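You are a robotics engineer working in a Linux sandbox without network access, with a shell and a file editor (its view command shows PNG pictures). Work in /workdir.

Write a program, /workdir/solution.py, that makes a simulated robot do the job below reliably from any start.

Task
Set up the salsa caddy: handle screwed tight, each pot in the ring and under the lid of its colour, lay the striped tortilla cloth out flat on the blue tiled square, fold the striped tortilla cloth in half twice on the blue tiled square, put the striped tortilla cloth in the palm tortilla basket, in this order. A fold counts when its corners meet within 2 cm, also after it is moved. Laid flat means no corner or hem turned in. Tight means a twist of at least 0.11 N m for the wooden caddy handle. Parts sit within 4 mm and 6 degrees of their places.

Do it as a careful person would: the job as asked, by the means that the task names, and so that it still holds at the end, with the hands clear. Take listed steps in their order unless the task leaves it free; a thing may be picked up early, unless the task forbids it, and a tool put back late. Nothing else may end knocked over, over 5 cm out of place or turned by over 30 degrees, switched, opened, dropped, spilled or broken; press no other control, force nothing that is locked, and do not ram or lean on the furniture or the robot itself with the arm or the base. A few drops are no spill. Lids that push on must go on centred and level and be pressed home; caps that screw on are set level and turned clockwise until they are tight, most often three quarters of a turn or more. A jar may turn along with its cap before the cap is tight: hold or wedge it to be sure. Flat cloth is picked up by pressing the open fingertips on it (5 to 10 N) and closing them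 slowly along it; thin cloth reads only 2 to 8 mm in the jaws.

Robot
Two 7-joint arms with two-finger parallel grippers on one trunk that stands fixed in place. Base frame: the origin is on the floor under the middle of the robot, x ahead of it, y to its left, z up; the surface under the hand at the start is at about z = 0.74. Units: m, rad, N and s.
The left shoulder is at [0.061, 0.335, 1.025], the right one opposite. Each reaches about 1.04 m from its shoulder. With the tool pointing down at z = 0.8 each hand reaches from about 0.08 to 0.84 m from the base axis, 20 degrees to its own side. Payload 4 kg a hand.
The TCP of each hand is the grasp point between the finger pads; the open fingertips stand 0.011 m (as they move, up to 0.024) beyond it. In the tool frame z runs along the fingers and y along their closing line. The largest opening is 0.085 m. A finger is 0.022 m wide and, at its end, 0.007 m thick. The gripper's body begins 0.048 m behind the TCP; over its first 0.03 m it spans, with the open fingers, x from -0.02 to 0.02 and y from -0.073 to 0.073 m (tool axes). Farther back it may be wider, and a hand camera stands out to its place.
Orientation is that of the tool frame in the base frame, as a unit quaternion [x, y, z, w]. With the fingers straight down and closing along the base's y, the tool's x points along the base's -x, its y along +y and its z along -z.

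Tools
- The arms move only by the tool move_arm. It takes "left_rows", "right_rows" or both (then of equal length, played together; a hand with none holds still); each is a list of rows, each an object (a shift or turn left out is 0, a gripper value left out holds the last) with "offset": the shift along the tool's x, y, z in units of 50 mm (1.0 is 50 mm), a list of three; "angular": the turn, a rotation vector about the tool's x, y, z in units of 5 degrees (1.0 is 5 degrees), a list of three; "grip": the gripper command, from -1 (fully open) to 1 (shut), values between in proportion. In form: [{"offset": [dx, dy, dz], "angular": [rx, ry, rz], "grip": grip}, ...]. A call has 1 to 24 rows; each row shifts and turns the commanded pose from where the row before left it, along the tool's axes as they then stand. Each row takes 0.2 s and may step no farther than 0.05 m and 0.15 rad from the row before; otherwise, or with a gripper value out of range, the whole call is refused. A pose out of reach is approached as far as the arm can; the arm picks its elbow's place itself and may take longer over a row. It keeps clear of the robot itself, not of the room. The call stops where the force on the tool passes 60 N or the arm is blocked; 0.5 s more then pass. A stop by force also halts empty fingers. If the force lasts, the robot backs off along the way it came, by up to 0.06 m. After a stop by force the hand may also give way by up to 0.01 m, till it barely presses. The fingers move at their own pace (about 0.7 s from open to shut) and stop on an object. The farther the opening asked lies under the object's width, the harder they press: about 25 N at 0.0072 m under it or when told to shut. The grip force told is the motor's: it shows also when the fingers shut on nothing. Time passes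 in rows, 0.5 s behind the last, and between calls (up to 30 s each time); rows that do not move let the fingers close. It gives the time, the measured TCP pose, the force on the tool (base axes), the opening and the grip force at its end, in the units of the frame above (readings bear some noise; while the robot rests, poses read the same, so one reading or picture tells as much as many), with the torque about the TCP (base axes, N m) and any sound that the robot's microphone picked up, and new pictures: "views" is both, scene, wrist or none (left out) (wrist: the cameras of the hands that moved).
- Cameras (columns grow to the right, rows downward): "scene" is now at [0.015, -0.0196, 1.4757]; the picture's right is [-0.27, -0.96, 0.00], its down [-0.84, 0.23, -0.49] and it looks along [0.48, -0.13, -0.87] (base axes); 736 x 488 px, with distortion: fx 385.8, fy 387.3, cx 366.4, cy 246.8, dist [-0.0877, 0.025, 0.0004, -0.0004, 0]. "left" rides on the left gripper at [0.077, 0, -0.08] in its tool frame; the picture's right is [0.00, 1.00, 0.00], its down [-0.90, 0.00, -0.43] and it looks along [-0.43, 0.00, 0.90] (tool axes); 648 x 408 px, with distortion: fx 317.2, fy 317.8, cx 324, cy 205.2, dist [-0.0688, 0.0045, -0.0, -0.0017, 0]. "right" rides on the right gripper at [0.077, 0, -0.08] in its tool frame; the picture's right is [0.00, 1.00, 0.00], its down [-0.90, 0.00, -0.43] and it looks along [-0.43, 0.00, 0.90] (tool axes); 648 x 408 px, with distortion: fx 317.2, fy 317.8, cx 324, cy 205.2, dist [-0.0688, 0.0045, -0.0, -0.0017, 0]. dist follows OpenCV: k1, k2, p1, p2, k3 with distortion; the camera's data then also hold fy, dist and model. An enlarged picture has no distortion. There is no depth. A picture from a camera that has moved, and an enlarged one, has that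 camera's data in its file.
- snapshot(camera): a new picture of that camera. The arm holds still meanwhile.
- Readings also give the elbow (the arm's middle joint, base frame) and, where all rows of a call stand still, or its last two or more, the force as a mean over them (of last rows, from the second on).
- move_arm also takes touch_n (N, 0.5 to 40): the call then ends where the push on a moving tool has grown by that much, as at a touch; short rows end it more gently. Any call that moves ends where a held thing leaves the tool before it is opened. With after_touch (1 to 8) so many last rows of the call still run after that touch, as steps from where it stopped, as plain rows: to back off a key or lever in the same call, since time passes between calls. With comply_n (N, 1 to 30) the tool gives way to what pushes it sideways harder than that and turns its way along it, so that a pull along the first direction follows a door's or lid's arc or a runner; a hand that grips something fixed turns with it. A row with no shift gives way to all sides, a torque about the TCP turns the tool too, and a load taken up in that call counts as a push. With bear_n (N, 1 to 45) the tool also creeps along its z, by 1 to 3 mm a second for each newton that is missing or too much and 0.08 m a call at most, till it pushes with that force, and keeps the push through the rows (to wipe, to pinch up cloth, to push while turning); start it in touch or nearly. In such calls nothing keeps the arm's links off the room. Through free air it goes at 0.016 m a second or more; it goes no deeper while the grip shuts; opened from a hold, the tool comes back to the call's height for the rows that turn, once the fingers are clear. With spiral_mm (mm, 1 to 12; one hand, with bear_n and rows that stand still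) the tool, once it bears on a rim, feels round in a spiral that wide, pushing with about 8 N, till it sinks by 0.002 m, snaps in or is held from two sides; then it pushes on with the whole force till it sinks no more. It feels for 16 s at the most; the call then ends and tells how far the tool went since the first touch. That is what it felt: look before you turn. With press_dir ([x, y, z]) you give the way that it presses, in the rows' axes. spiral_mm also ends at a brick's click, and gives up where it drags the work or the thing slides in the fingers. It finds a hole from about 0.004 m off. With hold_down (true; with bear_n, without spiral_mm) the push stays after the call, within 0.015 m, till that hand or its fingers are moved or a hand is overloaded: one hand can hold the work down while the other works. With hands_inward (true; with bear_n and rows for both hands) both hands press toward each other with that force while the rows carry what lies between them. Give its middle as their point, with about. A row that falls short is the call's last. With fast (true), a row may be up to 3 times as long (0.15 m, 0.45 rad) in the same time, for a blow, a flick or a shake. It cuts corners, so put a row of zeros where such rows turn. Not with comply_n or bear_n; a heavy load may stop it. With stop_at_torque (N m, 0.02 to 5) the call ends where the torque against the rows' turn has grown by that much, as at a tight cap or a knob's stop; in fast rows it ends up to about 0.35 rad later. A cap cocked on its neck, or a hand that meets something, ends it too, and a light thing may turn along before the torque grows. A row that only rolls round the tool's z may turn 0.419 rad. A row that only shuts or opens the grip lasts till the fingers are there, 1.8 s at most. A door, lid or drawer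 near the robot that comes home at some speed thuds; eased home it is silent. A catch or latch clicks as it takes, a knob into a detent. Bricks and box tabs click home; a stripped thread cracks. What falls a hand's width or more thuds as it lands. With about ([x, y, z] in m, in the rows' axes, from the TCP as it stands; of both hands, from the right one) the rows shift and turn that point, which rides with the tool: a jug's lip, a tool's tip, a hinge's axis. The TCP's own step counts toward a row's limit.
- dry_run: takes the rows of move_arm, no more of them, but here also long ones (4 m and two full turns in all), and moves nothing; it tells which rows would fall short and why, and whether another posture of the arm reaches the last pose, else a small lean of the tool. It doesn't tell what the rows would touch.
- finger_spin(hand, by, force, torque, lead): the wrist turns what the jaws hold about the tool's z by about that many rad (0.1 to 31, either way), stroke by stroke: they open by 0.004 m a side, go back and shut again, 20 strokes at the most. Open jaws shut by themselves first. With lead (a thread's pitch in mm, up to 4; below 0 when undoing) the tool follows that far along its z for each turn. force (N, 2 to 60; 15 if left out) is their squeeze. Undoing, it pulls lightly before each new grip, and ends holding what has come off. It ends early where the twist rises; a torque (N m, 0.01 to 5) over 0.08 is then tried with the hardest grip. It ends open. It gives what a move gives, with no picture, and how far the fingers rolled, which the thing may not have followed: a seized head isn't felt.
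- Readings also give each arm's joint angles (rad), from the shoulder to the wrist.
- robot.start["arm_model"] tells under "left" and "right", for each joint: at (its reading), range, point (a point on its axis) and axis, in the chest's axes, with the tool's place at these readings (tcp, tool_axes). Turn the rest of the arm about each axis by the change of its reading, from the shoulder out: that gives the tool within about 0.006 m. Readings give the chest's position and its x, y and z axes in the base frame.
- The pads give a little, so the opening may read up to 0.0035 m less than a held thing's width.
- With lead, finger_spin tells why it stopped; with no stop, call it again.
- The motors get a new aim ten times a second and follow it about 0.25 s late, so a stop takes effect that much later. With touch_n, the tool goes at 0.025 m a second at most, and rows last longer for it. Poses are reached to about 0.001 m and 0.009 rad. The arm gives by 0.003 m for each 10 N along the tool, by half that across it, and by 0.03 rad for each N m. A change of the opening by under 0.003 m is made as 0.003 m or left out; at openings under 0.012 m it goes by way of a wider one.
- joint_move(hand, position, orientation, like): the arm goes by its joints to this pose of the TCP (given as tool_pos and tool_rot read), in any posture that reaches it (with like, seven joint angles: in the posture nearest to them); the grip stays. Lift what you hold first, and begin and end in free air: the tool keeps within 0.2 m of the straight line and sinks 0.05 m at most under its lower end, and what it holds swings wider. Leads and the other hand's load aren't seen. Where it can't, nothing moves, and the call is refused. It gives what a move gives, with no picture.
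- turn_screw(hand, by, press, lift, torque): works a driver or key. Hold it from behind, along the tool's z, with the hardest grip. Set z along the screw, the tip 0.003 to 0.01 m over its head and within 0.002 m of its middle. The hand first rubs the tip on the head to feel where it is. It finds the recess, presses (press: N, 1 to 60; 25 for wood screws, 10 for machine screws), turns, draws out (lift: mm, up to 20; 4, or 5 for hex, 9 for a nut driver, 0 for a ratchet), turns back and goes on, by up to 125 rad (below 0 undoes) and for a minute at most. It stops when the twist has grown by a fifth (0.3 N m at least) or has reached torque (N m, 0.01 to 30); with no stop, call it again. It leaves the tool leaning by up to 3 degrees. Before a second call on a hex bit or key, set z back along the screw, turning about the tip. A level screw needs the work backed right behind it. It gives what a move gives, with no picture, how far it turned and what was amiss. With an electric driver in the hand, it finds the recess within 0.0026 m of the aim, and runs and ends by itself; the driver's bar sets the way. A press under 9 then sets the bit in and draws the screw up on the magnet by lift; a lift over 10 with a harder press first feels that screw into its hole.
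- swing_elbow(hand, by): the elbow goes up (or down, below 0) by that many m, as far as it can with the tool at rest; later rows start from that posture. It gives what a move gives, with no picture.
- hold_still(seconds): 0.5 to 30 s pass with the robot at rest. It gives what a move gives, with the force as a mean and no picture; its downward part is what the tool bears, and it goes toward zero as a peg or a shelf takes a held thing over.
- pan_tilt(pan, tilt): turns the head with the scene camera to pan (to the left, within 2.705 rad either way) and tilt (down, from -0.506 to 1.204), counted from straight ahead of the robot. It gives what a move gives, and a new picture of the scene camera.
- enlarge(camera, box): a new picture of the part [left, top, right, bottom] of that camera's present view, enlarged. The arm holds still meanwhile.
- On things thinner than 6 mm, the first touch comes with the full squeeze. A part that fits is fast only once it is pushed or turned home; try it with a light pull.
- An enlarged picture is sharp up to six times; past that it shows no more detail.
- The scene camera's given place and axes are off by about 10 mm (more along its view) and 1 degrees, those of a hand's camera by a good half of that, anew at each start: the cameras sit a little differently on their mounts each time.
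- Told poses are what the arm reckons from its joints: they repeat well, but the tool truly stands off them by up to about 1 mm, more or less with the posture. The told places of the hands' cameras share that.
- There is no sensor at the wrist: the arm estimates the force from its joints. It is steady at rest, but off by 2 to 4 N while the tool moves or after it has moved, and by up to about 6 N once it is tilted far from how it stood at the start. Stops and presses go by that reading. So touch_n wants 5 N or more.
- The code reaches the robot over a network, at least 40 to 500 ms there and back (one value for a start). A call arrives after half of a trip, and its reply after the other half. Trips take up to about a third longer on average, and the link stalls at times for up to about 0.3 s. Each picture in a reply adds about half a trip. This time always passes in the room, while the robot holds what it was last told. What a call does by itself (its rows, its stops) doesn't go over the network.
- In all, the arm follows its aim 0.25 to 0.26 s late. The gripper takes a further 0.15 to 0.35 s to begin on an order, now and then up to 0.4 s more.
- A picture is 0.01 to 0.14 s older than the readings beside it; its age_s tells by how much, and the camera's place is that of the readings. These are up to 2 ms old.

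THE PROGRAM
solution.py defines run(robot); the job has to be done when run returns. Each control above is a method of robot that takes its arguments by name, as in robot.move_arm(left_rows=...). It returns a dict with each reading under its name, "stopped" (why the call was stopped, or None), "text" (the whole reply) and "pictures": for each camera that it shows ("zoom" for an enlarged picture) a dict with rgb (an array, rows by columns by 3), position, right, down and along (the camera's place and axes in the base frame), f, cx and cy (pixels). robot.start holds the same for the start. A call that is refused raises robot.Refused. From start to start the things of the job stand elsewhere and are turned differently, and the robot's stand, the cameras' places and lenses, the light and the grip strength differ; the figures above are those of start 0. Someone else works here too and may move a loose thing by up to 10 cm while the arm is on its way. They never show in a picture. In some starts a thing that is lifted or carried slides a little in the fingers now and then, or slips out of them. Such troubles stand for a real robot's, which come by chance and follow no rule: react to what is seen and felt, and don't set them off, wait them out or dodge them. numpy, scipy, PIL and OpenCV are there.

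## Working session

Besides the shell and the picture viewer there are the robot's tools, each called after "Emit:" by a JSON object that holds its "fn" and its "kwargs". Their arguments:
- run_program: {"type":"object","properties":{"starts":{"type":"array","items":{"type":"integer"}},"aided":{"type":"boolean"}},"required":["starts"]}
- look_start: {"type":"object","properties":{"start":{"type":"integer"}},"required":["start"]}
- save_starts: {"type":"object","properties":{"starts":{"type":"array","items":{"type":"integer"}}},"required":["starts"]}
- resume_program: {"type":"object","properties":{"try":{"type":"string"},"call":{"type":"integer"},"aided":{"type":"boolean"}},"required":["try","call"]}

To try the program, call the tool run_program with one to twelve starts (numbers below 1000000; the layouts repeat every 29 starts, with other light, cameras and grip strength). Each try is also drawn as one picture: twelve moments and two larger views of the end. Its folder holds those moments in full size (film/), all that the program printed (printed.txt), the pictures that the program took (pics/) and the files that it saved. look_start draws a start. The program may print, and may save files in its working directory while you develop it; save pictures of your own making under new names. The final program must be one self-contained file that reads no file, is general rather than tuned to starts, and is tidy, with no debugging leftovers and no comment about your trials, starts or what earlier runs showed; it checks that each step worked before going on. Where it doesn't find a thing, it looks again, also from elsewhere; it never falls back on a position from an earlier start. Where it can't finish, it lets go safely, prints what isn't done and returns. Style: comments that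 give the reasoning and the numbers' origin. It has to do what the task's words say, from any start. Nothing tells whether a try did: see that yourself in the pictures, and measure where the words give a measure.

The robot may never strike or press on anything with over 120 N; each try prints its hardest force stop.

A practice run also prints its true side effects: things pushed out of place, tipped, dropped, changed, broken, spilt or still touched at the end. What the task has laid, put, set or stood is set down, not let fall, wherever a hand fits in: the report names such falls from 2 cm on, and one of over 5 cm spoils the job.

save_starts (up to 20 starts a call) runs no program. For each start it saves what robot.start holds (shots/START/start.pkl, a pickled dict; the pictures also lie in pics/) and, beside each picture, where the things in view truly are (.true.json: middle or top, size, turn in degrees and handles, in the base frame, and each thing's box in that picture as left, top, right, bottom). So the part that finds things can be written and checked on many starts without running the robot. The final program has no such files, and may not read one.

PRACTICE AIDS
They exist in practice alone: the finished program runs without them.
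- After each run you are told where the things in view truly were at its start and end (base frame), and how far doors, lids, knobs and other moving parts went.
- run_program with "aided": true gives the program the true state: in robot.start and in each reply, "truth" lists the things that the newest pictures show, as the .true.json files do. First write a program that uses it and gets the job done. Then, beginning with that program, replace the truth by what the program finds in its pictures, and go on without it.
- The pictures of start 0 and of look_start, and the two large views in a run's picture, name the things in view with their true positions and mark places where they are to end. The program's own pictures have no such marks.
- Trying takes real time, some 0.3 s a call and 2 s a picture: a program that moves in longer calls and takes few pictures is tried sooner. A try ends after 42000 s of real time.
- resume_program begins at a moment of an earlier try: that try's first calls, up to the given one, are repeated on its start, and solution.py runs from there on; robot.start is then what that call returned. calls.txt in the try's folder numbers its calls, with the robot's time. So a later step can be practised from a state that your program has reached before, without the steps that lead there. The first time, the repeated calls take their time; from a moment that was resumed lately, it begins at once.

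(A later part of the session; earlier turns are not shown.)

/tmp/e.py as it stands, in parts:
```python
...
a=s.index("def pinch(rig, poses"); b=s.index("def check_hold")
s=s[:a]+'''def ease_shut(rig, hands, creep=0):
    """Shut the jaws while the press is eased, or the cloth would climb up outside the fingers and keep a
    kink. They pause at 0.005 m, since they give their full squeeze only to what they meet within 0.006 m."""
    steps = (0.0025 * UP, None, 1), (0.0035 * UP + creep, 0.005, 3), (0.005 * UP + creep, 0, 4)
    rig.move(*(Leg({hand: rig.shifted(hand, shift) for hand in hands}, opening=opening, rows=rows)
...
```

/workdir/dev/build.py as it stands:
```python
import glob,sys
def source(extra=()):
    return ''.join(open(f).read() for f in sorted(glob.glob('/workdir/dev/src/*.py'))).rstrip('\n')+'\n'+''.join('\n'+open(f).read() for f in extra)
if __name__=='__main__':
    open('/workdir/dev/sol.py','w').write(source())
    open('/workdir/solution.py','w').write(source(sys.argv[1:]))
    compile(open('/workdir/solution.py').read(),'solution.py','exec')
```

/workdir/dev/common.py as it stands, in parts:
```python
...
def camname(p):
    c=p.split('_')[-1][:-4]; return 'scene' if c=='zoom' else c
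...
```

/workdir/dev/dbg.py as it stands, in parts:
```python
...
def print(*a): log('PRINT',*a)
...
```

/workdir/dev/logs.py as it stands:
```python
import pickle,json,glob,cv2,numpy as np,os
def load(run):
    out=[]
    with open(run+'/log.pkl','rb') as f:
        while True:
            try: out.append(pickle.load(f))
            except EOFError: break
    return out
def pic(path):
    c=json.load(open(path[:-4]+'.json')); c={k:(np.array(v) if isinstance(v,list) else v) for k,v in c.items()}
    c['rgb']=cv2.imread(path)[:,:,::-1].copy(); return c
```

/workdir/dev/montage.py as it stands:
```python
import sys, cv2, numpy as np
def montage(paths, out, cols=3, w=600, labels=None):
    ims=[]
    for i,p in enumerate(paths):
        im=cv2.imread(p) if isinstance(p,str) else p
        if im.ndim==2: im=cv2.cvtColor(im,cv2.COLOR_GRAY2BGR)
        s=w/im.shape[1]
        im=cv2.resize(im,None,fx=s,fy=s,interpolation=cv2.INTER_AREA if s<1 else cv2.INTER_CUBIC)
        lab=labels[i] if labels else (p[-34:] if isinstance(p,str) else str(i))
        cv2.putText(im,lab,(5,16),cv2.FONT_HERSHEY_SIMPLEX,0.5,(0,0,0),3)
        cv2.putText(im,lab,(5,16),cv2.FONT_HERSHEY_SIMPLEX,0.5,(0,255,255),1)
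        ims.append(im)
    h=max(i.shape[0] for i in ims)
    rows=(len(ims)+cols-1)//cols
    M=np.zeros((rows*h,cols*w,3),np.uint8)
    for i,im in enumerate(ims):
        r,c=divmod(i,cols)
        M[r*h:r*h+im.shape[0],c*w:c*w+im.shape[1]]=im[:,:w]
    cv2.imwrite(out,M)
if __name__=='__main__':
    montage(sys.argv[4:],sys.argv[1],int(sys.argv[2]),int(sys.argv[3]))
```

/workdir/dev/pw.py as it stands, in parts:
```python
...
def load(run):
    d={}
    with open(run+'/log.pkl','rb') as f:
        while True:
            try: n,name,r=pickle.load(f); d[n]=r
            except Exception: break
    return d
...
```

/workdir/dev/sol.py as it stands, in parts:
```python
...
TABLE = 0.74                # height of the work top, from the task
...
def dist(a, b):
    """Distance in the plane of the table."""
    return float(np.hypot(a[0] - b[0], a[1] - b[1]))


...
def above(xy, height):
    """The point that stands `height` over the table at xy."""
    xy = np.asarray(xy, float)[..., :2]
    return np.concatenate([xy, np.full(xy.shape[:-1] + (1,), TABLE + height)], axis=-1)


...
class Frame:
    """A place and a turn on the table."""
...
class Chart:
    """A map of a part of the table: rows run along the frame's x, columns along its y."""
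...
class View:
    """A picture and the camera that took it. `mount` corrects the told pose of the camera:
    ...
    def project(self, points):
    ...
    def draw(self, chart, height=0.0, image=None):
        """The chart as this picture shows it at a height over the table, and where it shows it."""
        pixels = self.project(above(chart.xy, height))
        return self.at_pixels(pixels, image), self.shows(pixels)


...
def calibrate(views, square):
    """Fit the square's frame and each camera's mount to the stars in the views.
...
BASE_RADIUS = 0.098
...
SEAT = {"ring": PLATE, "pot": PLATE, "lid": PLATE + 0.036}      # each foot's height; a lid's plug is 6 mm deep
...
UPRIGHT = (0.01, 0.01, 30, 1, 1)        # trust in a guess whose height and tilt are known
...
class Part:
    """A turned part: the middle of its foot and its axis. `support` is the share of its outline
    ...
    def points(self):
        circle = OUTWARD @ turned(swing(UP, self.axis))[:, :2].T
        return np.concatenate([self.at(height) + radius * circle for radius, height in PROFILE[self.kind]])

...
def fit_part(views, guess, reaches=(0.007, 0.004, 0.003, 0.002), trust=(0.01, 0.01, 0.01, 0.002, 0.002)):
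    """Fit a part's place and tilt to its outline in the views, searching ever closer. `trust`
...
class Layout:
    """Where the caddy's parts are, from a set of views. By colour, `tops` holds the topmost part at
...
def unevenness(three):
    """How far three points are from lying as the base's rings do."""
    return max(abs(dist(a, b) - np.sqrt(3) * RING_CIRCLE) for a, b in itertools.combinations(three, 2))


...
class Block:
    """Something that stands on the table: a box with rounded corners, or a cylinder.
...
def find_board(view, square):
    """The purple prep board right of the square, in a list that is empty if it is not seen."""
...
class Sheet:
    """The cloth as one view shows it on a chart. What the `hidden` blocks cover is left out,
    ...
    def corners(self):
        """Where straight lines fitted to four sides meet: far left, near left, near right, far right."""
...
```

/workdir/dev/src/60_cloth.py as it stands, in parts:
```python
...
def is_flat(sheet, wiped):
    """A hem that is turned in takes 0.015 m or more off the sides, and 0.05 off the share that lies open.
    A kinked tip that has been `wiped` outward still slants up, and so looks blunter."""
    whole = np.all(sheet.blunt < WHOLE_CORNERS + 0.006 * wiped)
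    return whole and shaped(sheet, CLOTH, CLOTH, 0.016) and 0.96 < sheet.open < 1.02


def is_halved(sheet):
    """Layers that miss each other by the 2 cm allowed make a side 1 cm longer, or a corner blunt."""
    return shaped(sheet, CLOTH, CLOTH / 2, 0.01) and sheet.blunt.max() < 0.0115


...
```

```bash
cd /workdir/dev; cat > post.py <<'E'
from common import *
def cal(run,centre):
    f=run+'/mycal.pkl'
    if not os.path.exists(f):
        P=sorted(glob.glob(run+'/pics/*.png')); i=[k for k,p in enumerate(P) if 'zoom' in p][0]
        sq,m=calibrate([View(pic(p),camname(p),np.zeros(9)) for p in P[i:i+11]],Frame(centre,0))
        pickle.dump((sq.centre,sq.yaw,m),open(f,'wb'))
    c,y,m=pickle.load(open(f,'rb')); return Frame(c,y),m
def lay(run,centre,nums,lidded=()):
    sq,m=cal(run,centre); V=[View(pic(run+'/pics/%03d_right.png'%n),'right',m['right']) for n in nums]
    return Layout(V,Chart(sq,(-0.26, 0.34), (-0.68, 0.12), 0.0025),set(lidded)),V
def show(L,true):
    print('stud err',((L.stud[:2]-true)*1e3).round(1),'handle',L.handle.foot,round(L.handle.support,2),'uneven',round(unevenness([t.rim for t in L.tops.values()])*1e3,1),'loose',list(L.loose))
    for c,t in L.tops.items(): print('   ',t,t.foot.round(4),'tilt %.1f sup %.2f'%(np.degrees(t.tilt),t.support),'r %.1f'%(dist(t.rim,true)*1e3))
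E
cat > p1.py <<'E'
from post import *
np.set_printoptions(precision=4)
R='/workdir/runs/133_start401'
sq,m=cal(R,(.465,.03)); print(sq.centre,sq.yaw,m['right'])
L,V=lay(R,(.465,.03),(38,40,43,45,48,50)); show(L,(.603,-.378))
print('true handle .392 -.443')
ims=[cv2.resize(cv2.imread(R+'/pics/%03d_right.png'%n),(648,408)) for n in (45,48,53,62)]
cv2.imwrite('../view/a.png',np.vstack([np.hstack(ims[:2]),np.hstack(ims[2:])]))
for n in (53,62): p=pic(R+'/pics/%03d_right.png'%n); print(p['position'],p['along'],p['right'])
E
cat > p2.py <<'E'
from post import *
np.set_printoptions(precision=4)
R='/workdir/runs/133_start402'
for nums in ((214,216,218,220,222,224),(259,261,263,266,268,270),(394,396,398,401,403,405)):
    L,V=lay(R,(.515,-.02),nums,('white','green')); show(L,(.652,-.408))
t=L.tops['green']; tr=Part('lid','green',(.676,-.469,TABLE+SEAT['lid']))
ims=[]
for v in V:
    c=v.project(np.array([t.rim]))[0]; w=.05*v.focal[0]/np.linalg.norm(t.rim-v.pos); s=200/w
    M=np.array([[s,0,200-s*c[0]],[0,s,200-s*c[1]]]); im=cv2.warpAffine(np.ascontiguousarray(v.picture['rgb'][:,:,::-1]),M,(400,400),flags=cv2.INTER_CUBIC)
    for q in v.project(t.points())@M[:,:2].T+M[:,2]: cv2.circle(im,tuple(int(round(a)) for a in q),1,(255,0,255),-1)
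    ims.append(im)
cv2.imwrite('../view/b.png',np.vstack([np.hstack(ims[:3]),np.hstack(ims[3:])]))
lv=fit_part(V,Part('lid','green',above(t.rim,SEAT['lid'])),trust=UPRIGHT); print('level',lv.foot,lv.support,lv.tilt)
E
(timeout 100 python3 p1.py > o1.txt 2>&1 &) ; timeout 100 python3 p2.py; sleep 1; cat o1.txt
```

```text
stud err [-0.5  0.2] handle [ 0.6519 -0.4064  0.759 ] 0.76 uneven 1.6 loose [('lid', 'red'), ('pot', 'red'), ('lid', 'green')]
    red ring [ 0.5886 -0.3982  0.758 ] tilt 0.0 sup 0.92 r 64.1
    green lid [ 0.6765 -0.4656  0.799 ] tilt 10.7 sup 0.81 r 63.4
    white lid [ 0.6904 -0.3575  0.7955] tilt 1.3 sup 0.93 r 63.5
stud err [-0.3  0.3] handle [ 0.6518 -0.4065  0.7601] 0.84 uneven 1.5 loose [('lid', 'red'), ('pot', 'red'), ('lid', 'green')]
    red ring [ 0.5887 -0.3983  0.758 ] tilt 0.0 sup 0.94 r 64.0
    green lid [ 0.6753 -0.4669  0.7985] tilt 9.1 sup 0.81 r 64.1
    white lid [ 0.6906 -0.3575  0.7957] tilt 1.3 sup 0.92 r 63.6
stud err [-0.5  0.3] handle [ 0.6521 -0.4068  0.76  ] 0.9 uneven 1.5 loose [('lid', 'red'), ('pot', 'red'), ('lid', 'green')]
    red ring [ 0.5886 -0.3981  0.758 ] tilt 0.0 sup 0.91 r 64.2
    green lid [ 0.6762 -0.4672  0.799 ] tilt 11.2 sup 0.82 r 64.8
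    white lid [ 0.6906 -0.3576  0.7952] tilt 1.1 sup 0.93 r 63.5
level [ 0.6759 -0.4681  0.794 ] 0.7664691925048828 1.0776147297853127e-05
[0.4654 0.0312] 0.0012883380762420832 [-0.0028 -0.0002  0.0065 -0.0026 -0.0006 -0.0038 -0.0005  0.0003  0.0001]
stud err [-0.1  2.7] handle [ 0.3923 -0.4411  0.7479] 0.78 uneven 1.1 loose [('lid', 'red'), ('pot', 'red'), ('lid', 'green'), ('pot', 'green'), ('pot', 'white'), ('lid', 'white')]
    red ring [ 0.6641 -0.3935  0.758 ] tilt 0.0 sup 0.83 r 63.1
    green ring [ 0.5876 -0.313   0.758 ] tilt 0.0 sup 0.66 r 66.8
    white ring [ 0.557  -0.4195  0.758 ] tilt 0.0 sup 0.97 r 62.0
true handle .392 -.443
[ 0.4651 -0.4641  0.9756] [-0.4094  0.1445 -0.9008] [-0.3195 -0.9476 -0.0068]
[ 0.6793 -0.3834  0.985 ] [-0.4308  0.04   -0.9016] [-0.0886 -0.9961 -0.0018]
```

View /workdir/view/a.png

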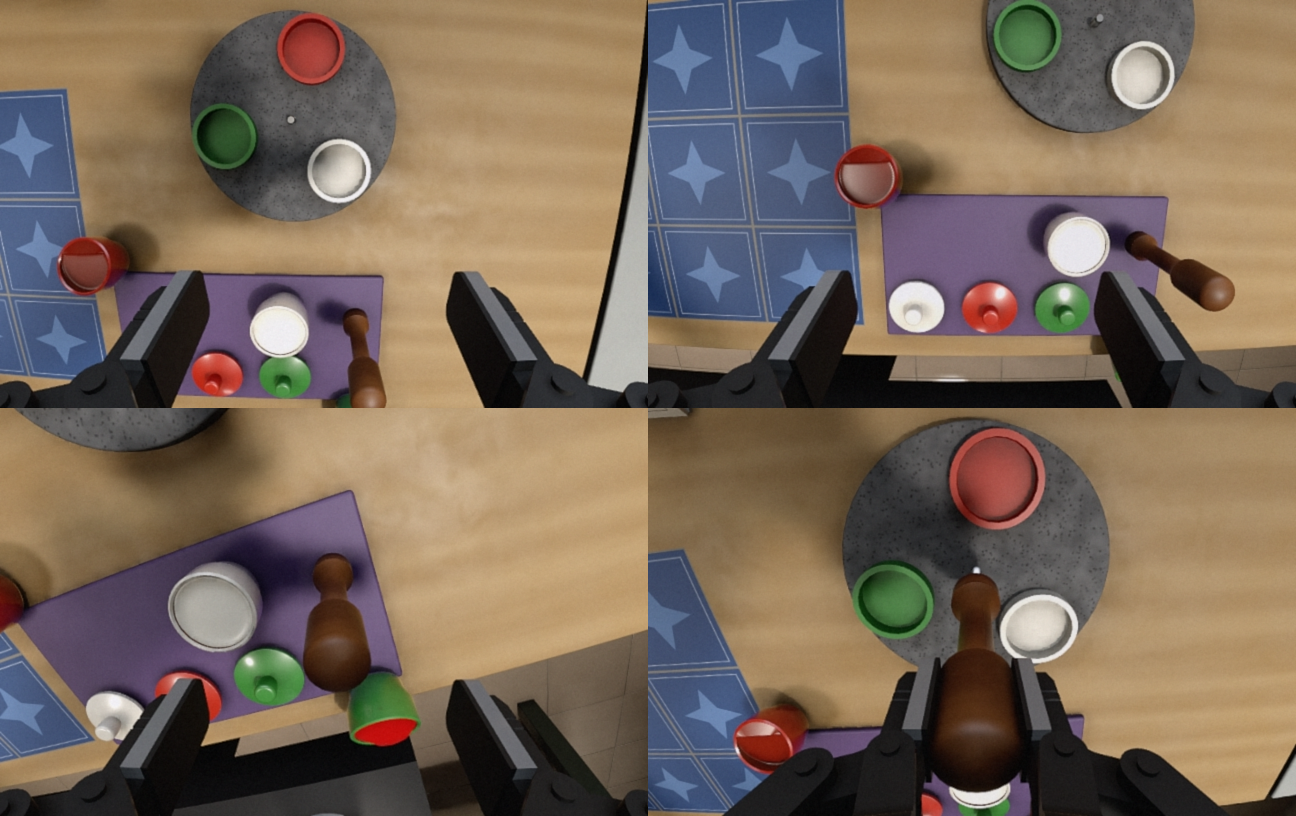

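View /workdir/view/b.png

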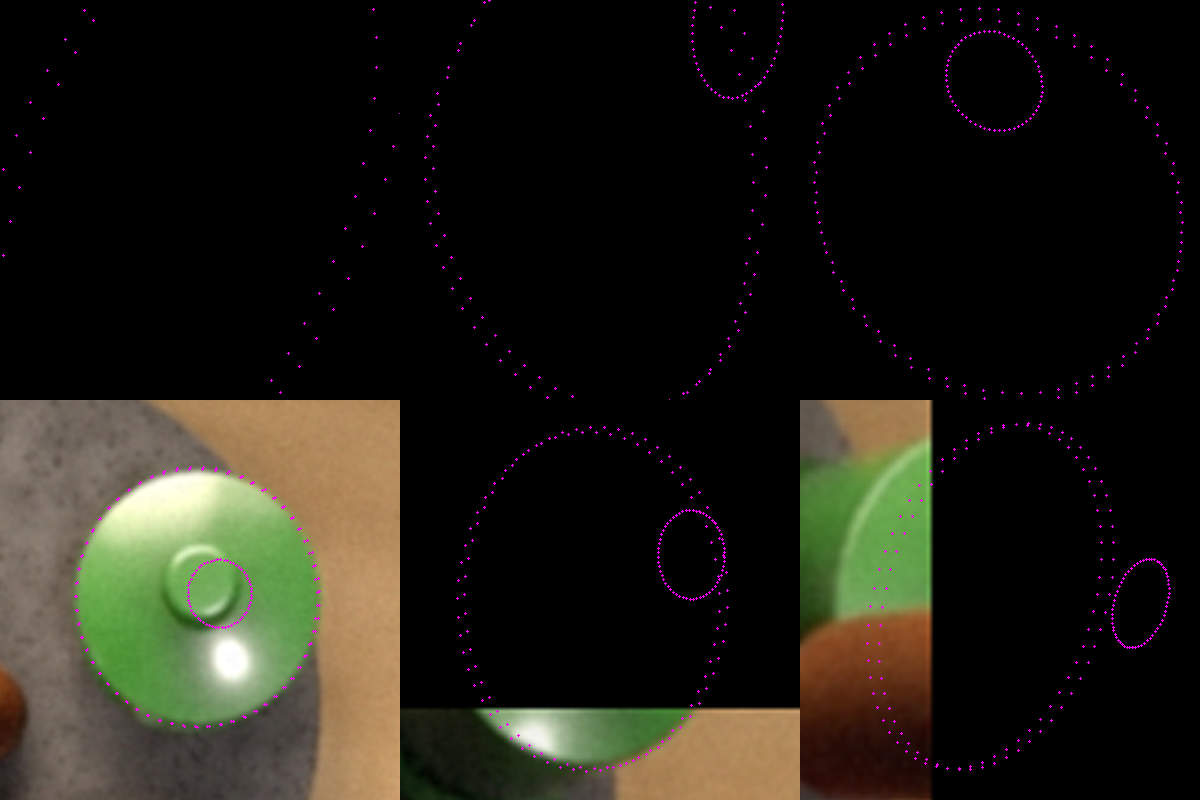

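```bash
cd /workdir/dev; cat >> post.py <<'E'
SQ={400:(.465,.03),401:(.465,.03),402:(.515,-.02),403:(.415,-.02),404:(.565,.13),405:(.515,.03),406:(.415,-.12),407:(.465,.03),408:(.565,.03),409:(.515,-.02),410:(.565,.03),411:(.615,-.02)}
ST={400:(.585,-.27),401:(.603,-.378),402:(.652,-.408),403:(.538,-.3),404:(.68,-.072),405:(.635,-.27),406:(.563,-.408),407:(.604,-.281),408:(.68,-.2),409:(.649,-.348),410:(.673,-.261),411:(.745,-.329)}
def rights(R): return [int(os.path.basename(p).split('_')[0]) for p in glob.glob(R+'/pics/*_right.png')]
E
cat > p1.py <<'E'
from post import *
np.set_printoptions(precision=4)
ims=[]
for s in SQ:
    R='/workdir/runs/133_start%d'%s; N=sorted(rights(R)); n=N[13]
    p=pic(R+'/pics/%03d_right.png'%n)
    im=cv2.resize(p['rgb'][120:400,274:374,::-1],None,fx=2,fy=2,interpolation=cv2.INTER_CUBIC); cv2.putText(im,'%d %d'%(s,N[14]-n),(5,20),0,.6,(0,255,255),2); ims.append(im)
cv2.imwrite('../view/a.png',np.vstack([np.hstack(ims[:6]),np.hstack(ims[6:])]))
for s in SQ:
    R='/workdir/runs/133_start%d'%s; N=sorted(rights(R)); n=N[13]
    sq,m=cal(R,SQ[s]); p=pic(R+'/pics/%03d_right.png'%n); v=View(p,'right',m['right'])
    L,V=lay(R,SQ[s],N[6:12]); pickle.dump((L.stud,{c:t.foot for c,t in L.tops.items()}),open(R+'/mylay.pkl','wb'))
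    print(s,'calls',N[14]-n,'stud err',((L.stud[:2]-ST[s])*1e3).round(1),[k for k in p if k not in ('rgb',)] if s==400 else '',flush=True)
E
cat > p3.py <<'E'
from post import *
R='/workdir/runs/133_start400'; sq,m=cal(R,SQ[400]); ims=[];L=[]
P=sorted(glob.glob(R+'/pics/*_zoom.png'),key=lambda p:int(os.path.basename(p).split('_')[0]))
beside=[Block(Frame(ST[400]), 2 * radius, radius, height) for radius, height in ((BASE_RADIUS, 0.065), (0.073, 0.085), (0.015, 0.143))]
beside+=find_board(View(pic(P[1]),'scene',m['scene']),sq)
for f in P[2:]:
    p=pic(f); v=View(p,'scene',m['scene']); c=v.project(np.array([above(sq.centre,0)]))[0]
    if np.abs(c/np.array(p['rgb'].shape[1::-1])-.5).max()>.15: continue
    try: s=Sheet(v,Chart(sq, (-0.21, 0.25), (-0.25, 0.3), 0.0015),beside)
    except Trouble: continue
    n=os.path.basename(f)[:-9]
    print(n,'open %.2f'%s.open,(s.sides*1e3).round(),(s.blunt*1e3).round(1),'str %.2f'%s.straight,'skew %.0f'%(1e3*(dist(*s.corners[::2]) - dist(*s.corners[1::2]))),int(is_flat(s,False)),int(is_halved(s)),flush=True)
    ch=Chart(sq,(-.22,.22),(-.22,.22),.44/210); im=np.clip(v.draw(ch,.003)[0]*180,0,255).astype(np.uint8)[::-1,::-1,::-1]; ims.append(np.ascontiguousarray(im)); L.append(n)
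montage(ims,'../view/b.png',9,210,L)
E
python3 -c "
from post import *
cal('/workdir/runs/133_start400',SQ[400])"
(timeout 150 python3 p1.py > o1.txt 2>&1 &) ; timeout 70 python3 p3.py; cat o1.txt
```

```text
308 open 0.29 [ 92. 629. 666.  69.] [ 18.8   1.9 443.5  10.8] str 0.31 skew 603 0 0
331 open 0.54 [238. 295. 130. 235.] [14.5  8.3 22.3  5.4] str 0.63 skew 52 0 0
352 open 0.92 [294. 264. 281. 289.] [ 5.8  4.9  0.6 11.6] str 0.90 skew -18 0 0
362 open 0.93 [295. 283. 274. 286.] [6.5 4.4 6.5 9.2] str 0.91 skew -12 0 0
375 open 0.96 [290. 288. 284. 291.] [4.3 5.5 6.6 6.6] str 0.93 skew -12 0 0
388 open 0.98 [295. 291. 287. 289.] [4.4 2.9 1.9 2.9] str 0.94 skew 0 1 0
406 open 0.49 [275. 146. 297. 147.] [4.6 0.4 3.8 1.8] str 0.95 skew 19 0 0
413 open 0.49 [273. 146. 299. 147.] [4.6 0.4 5.6 1.8] str 0.95 skew 22 0 0
432 open 0.95 [292. 248. 291. 290.] [3.9 4.2 7.3 7.8] str 0.93 skew -35 0 0
442 open 0.95 [293. 248. 291. 291.] [3.3 3.7 8.2 8.1] str 0.94 skew -36 0 0
453 open 0.91 [288. 232. 286. 292.] [2.2 2.  0.2 6.8] str 0.89 skew -22 0 0
465 open 0.93 [288. 252. 295. 289.] [1.6 0.5 8.4 5.2] str 0.92 skew -9 0 0
475 open 0.91 [296. 253. 271. 291.] [2.7 5.  0.5 2.3] str 0.91 skew -23 0 0
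494 open 0.98 [293. 288. 293. 294.] [4.2 1.8 4.6 3.9] str 0.93 skew 6 1 0
506 open 0.99 [293. 291. 292. 296.] [4.3 2.3 2.  2.5] str 0.93 skew -3 1 0
524 open 0.50 [300. 146. 294. 147.] [5.5 2.5 4.6 2.4] str 0.95 skew 1 0 1
541 open 0.27 [157. 153. 151. 143.] [2.2 7.7 4.4 3.9] str 0.94 skew -6 0 0
558 open 0.27 [158. 151. 153. 142.] [2.4 6.1 5.3 5.6] str 0.94 skew -3 0 0
579 open 0.25 [152. 148. 147. 141.] [4.3 3.3 3.9 2.2] str 0.78 skew 5 0 0
586 open 0.24 [153. 147. 144. 132.] [4.4 3.2 3.4 2.8] str 0.79 skew 13 0 0
606 open 0.41 [233. 136. 228. 183.] [19.5 19.5 36.8 10.2] str 0.40 skew 8 0 0
627 open 0.45 [227. 146. 219. 228.] [24.1  5.  40.  27.5] str 0.34 skew 63 0 0
649 open 0.85 [298. 270. 248. 279.] [ 2.8 29.   0.1  6.3] str 0.85 skew -21 0 0
670 open 0.97 [294. 283. 288. 291.] [4.6 5.2 4.1 4.1] str 0.93 skew -5 1 0
680 open 0.97 [293. 288. 287. 288.] [3.6 2.8 1.2 3.9] str 0.94 skew -5 1 0
697 open 0.49 [303. 147. 282. 144.] [13.2  5.8  6.4  1.1] str 0.92 skew -3 0 0
705 open 0.49 [301. 146. 294. 144.] [13.5  3.9 15.1  1.3] str 0.92 skew 11 0 0
724 open 0.38 [106. 291. 127. 289.] [ 9.7  5.   7.6 20.6] str 0.94 skew 14 0 0
743 open 0.48 [154. 277. 138. 292.] [ 1.1  6.5 20.4  2.6] str 0.92 skew -15 0 0
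760 open 0.39 [214. 300.   2. 319.] [42.5  7.9 14.3 16.1] str 0.47 skew 16 0 0
781 open 0.77 [279. 223. 287. 241.] [0.1 9.5 5.3 1.7] str 0.88 skew -4 0 0
801 open 0.81 [257. 292. 230. 283.] [17.4  4.2 16.5  1.3] str 0.92 skew 6 0 0
814 open 0.84 [259. 294. 246. 280.] [15.1  5.5 11.5  2.5] str 0.92 skew 1 0 0
826 open 0.86 [275. 295. 243. 280.] [21.1  2.8 11.2  0.7] str 0.92 skew 5 0 0
836 open 0.92 [306. 297. 245. 287.] [27.1  1.6 15.3  6.8] str 0.92 skew 30 0 0
856 open 0.94 [280. 291. 285. 283.] [ 0.4  7.6 14.5 14.8] str 0.93 skew -3 0 0
869 open 0.94 [279. 290. 289. 282.] [ 0.4  7.   5.8 14.9] str 0.94 skew -3 0 0
879 open 0.96 [287. 286. 286. 293.] [ 0.5  5.8  3.7 17.9] str 0.95 skew 3 0 0
889 open 0.96 [290. 291. 286. 288.] [ 0.2  7.5 13.9 18.4] str 0.95 skew 3 0 0
910 open 0.97 [293. 284. 291. 293.] [ 3.4  4.7 17.1  3.6] str 0.94 skew -15 0 0
920 open 0.97 [293. 288. 287. 292.] [ 3.3  3.4 15.   2.7] str 0.95 skew -13 0 0
932 open 0.97 [291. 288. 291. 291.] [ 3.1  2.4 15.8  1.3] str 0.95 skew -13 0 0
942 open 0.98 [292. 286. 290. 296.] [ 0.9  3.1 13.5  2.3] str 0.95 skew -4 0 0
963 open 0.95 [281. 286. 297. 285.] [ 7.  17.2 19.9  3.9] str 0.93 skew -1 0 0
973 open 0.96 [286. 288. 292. 289.] [ 0.8 16.5 14.1  3.7] str 0.94 skew -3 0 0
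985 open 0.94 [284. 284. 293. 285.] [ 2.1 16.5 22.9  0.9] str 0.94 skew -3 0 0
997 open 0.96 [294. 282. 287. 294.] [ 3.3 12.3 17.2  0.5] str 0.94 skew 1 0 0
1008 open 0.96 [294. 282. 287. 293.] [ 3.  12.8 17.2  0.4] str 0.94 skew 0 0 0
1028 open 0.98 [291. 285. 290. 294.] [9.9 3.  3.9 3.5] str 0.94 skew -5 0 0
1040 open 0.96 [287. 289. 286. 288.] [5.2 1.1 4.3 2.3] str 0.94 skew 8 1 0
1050 open 0.97 [289. 291. 289. 287.] [6.8 0.6 3.6 3. ] str 0.94 skew 5 1 0
1063 open 0.97 [285. 285. 293. 293.] [ 3.7  0.4 10.8  1.6] str 0.94 skew 4 0 0
1073 open 0.97 [289. 284. 292. 294.] [3.8 1.3 9.7 1.4] str 0.94 skew -7 1 0
1090 open 0.47 [302. 138. 271. 150.] [4.2 4.4 4.1 2.7] str 0.94 skew -23 0 0
1097 open 0.41 [246. 140. 245. 149.] [4.2 2.1 3.7 1.3] str 0.95 skew 6 0 0
1119 open 0.45 [142. 272. 141. 279.] [ 8.1  3.5 13.6  5.6] str 0.73 skew 28 0 0
1138 open 0.97 [290. 288. 290. 290.] [10.4  4.1  1.9  1.7] str 0.95 skew -12 0 0
1150 open 0.98 [296. 289. 287. 290.] [11.8  2.6  1.5  0.3] str 0.94 skew -8 0 0
1160 open 0.99 [296. 288. 287. 294.] [10.   3.3  1.2  0.4] str 0.94 skew -8 0 0
1180 open 0.97 [297. 285. 281. 295.] [5.2 6.3 1.2 8.7] str 0.95 skew -11 0 0
1192 open 0.97 [295. 286. 283. 296.] [4.  6.  1.9 8.6] str 0.95 skew -11 0 0
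1203 open 0.97 [294. 284. 282. 296.] [2.2 3.8 2.3 8.2] str 0.95 skew -0 0 0
1223 open 0.97 [291. 288. 289. 292.] [ 1.5  7.3 10.7  4. ] str 0.94 skew -14 0 0
1236 open 0.97 [288. 291. 291. 291.] [ 2.8  7.5 12.7  3.3] str 0.94 skew -16 0 0
1246 open 0.98 [291. 287. 291. 296.] [ 1.1  4.4 12.4  3.2] str 0.94 skew -4 0 0
1258 open 0.98 [292. 288. 290. 296.] [ 0.6  5.9 16.1  3.2] str 0.95 skew -4 0 0
1278 open 0.98 [292. 287. 293. 294.] [3.6 9.5 0.9 1.1] str 0.95 skew -9 1 0
1288 open 0.98 [290. 292. 295. 291.] [ 2.8 10.1  2.7  1.7] str 0.94 skew -7 0 0
1301 open 0.95 [283. 281. 289. 292.] [2.6 5.2 1.4 2.3] str 0.92 skew -19 0 0
1313 open 0.97 [291. 287. 289. 290.] [1.8 8.  0.2 3.1] str 0.94 skew -18 1 0
1323 open 0.98 [292. 289. 290. 294.] [2.8 7.9 1.6 1.1] str 0.95 skew 1 1 0
1340 open 0.48 [295. 142. 272. 149.] [4.9 0.6 1.2 1.6] str 0.94 skew -15 0 0
1347 open 0.48 [292. 141. 282. 149.] [5.4 0.5 0.5 1.4] str 0.94 skew -3 0 0
1367 open 0.94 [269. 297. 290. 287.] [ 5.1 16.8  3.8  3.2] str 0.87 skew 8 0 0
1379 open 0.96 [290. 291. 285. 288.] [ 5.3 11.4  1.2  2.6] str 0.93 skew -0 0 0
1391 open 0.98 [286. 289. 294. 296.] [3.5 9.4 2.4 3.3] str 0.94 skew -2 1 0
1401 open 0.98 [288. 293. 294. 291.] [2.6 8.8 2.1 2.3] str 0.94 skew -4 1 0
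1418 open 0.49 [297. 144. 277. 147.] [3.8 4.3 1.5 0.8] str 0.94 skew -21 0 0
1425 open 0.48 [296. 143. 279. 147.] [3.1 3.2 1.4 1.1] str 0.94 skew -18 0 0
1448 open 0.49 [138. 296. 152. 289.] [ 4.3 14.4  3.9 10.1] str 0.91 skew -6 0 0
1465 open 0.50 [137. 285. 178. 263.] [ 0.9  7.1  7.2 28.3] str 0.87 skew 15 0 0
1484 open 0.83 [260. 287. 248. 284.] [6.  8.9 0.5 4.2] str 0.71 skew -8 0 0
1496 open 0.86 [273. 286. 220. 290.] [ 4.2 15.7  0.4  5.7] str 0.84 skew -58 0 0
1508 open 0.92 [289. 275. 270. 290.] [5.6 5.4 5.  4.2] str 0.92 skew -17 0 0
1519 open 0.93 [292. 275. 274. 288.] [5.  8.2 2.7 4.6] str 0.93 skew -24 0 0
1529 open 0.94 [288. 277. 285. 288.] [ 0.8  4.6 13.9  1. ] str 0.93 skew 6 0 0
1547 open 0.97 [291. 286. 293. 292.] [4.1 6.9 1.6 3.5] str 0.95 skew -0 1 0
1564 open 0.48 [272. 144. 293. 148.] [7.3 0.6 3.6 1. ] str 0.95 skew 24 0 0
1571 open 0.48 [295. 144. 266. 148.] [7.4 0.8 0.5 1.2] str 0.95 skew -20 0 0
1592 open 0.49 [181. 302. 117. 239.] [25.4 15.7  4.4  7.2] str 0.83 skew 26 0 0
1610 open 0.47 [192. 321. 103. 255.] [40.7 16.9 29.5 14.5] str 0.77 skew 56 0 0
1627 open 0.46 [190. 310. 124. 225.] [36.3 17.8 13.6  3.5] str 0.79 skew 69 0 0
1646 open 0.45 [180. 315. 133. 213.] [31.6 19.4 17.   0.7] str 0.79 skew 67 0 0
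1664 open 0.46 [181. 310. 110. 232.] [32.1 24.   8.3  7. ] str 0.81 skew 33 0 0
1684 open 0.44 [180. 217. 129. 330.] [12.6 11.5  0.8 50.1] str 0.63 skew -68 0 0
1703 open 0.46 [101. 258. 350. 147.] [18.6  4.1 42.5 19. ] str 0.67 skew 141 0 0
1725 open 0.63 [179. 279. 311. 266.] [ 6.9 19.6 33.  49.5] str 0.84 skew -163 0 0
1747 open 0.87 [284. 270. 273. 278.] [16.2  9.5 17.6  9.8] str 0.87 skew -12 0 0
1759 open 0.94 [292. 282. 281. 287.] [12.3  6.8 19.4  4.4] str 0.93 skew -10 0 0
1771 open 0.93 [290. 277. 281. 287.] [11.2  8.9  8.5  0.9] str 0.94 skew -22 0 0
1781 open 0.93 [285. 279. 283. 286.] [11.1  1.1 13.7  0.8] str 0.94 skew -18 0 0
1791 open 0.95 [291. 279. 285. 292.] [16.   1.3 12.8  2.7] str 0.94 skew -2 0 0
1801 open 0.95 [286. 280. 288. 293.] [11.5  0.6 16.8  2.8] str 0.94 skew 1 0 0
1820 open 0.95 [296. 286. 277. 292.] [ 3.4 10.1  6.1  6.3] str 0.94 skew 5 0 0
1833 open 0.96 [290. 288. 289. 290.] [ 2.2  9.5  6.8 10.8] str 0.94 skew -1 0 0
1843 open 0.96 [286. 290. 288. 290.] [ 1.7  3.9  8.6 11.5] str 0.93 skew -3 0 0
1853 open 0.97 [294. 287. 287. 294.] [1.4 4.5 5.4 8.9] str 0.94 skew -5 0 0
1873 open 0.97 [289. 286. 290. 294.] [ 1.3  4.3 10.5  2. ] str 0.94 skew -11 0 0
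1885 open 0.98 [288. 290. 291. 294.] [ 2.   4.2 15.6  3. ] str 0.95 skew -11 0 0
1896 open 0.98 [288. 290. 292. 293.] [ 1.8  4.3 20.4  2.1] str 0.94 skew -10 0 0
1906 open 0.97 [287. 291. 291. 290.] [ 0.6  3.8 20.9  2.3] str 0.94 skew -8 0 0
1927 open 0.98 [292. 288. 289. 295.] [ 3.6 11.5 10.6  1.6] str 0.95 skew -6 0 0
1937 open 0.98 [291. 292. 291. 292.] [ 3.7 11.2 10.4  1.6] str 0.95 skew -3 0 0
1949 open 0.97 [287. 289. 292. 291.] [ 3.5  8.9 11.9  0.4] str 0.95 skew 1 0 0
1961 open 0.98 [291. 290. 288. 293.] [ 2.4 10.2 10.4  0.9] str 0.95 skew -1 0 0
1973 open 0.98 [291. 290. 288. 293.] [ 2.4 10.2 11.3  0.8] str 0.95 skew -1 0 0
1990 open 0.48 [284. 142. 279. 148.] [5.7 0.2 3.1 2. ] str 0.95 skew -5 0 0
1997 open 0.49 [297. 143. 281. 148.] [6.  2.9 0.8 2.1] str 0.95 skew -15 0 0
2016 open 0.96 [295. 284. 278. 294.] [ 4.4 17.2  4.9  6.4] str 0.94 skew -27 0 0
2028 open 0.95 [293. 284. 279. 290.] [ 4.5 16.   8.3  1.5] str 0.95 skew -19 0 0
2039 open 0.94 [295. 283. 271. 291.] [ 4.6 14.2  6.8  3.2] str 0.94 skew -22 0 0
400 calls 15 stud err [-0.1 -0.3] ['position', 'right', 'down', 'along', 'f', 'cx', 'cy', 'fy', 'dist', 'model', 'age_s']
401 calls 53 stud err [-0.1  2.7] 
402 calls 8 stud err [0.  1.3] 
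403 calls 15 stud err [-0.4 -0.9] 
```

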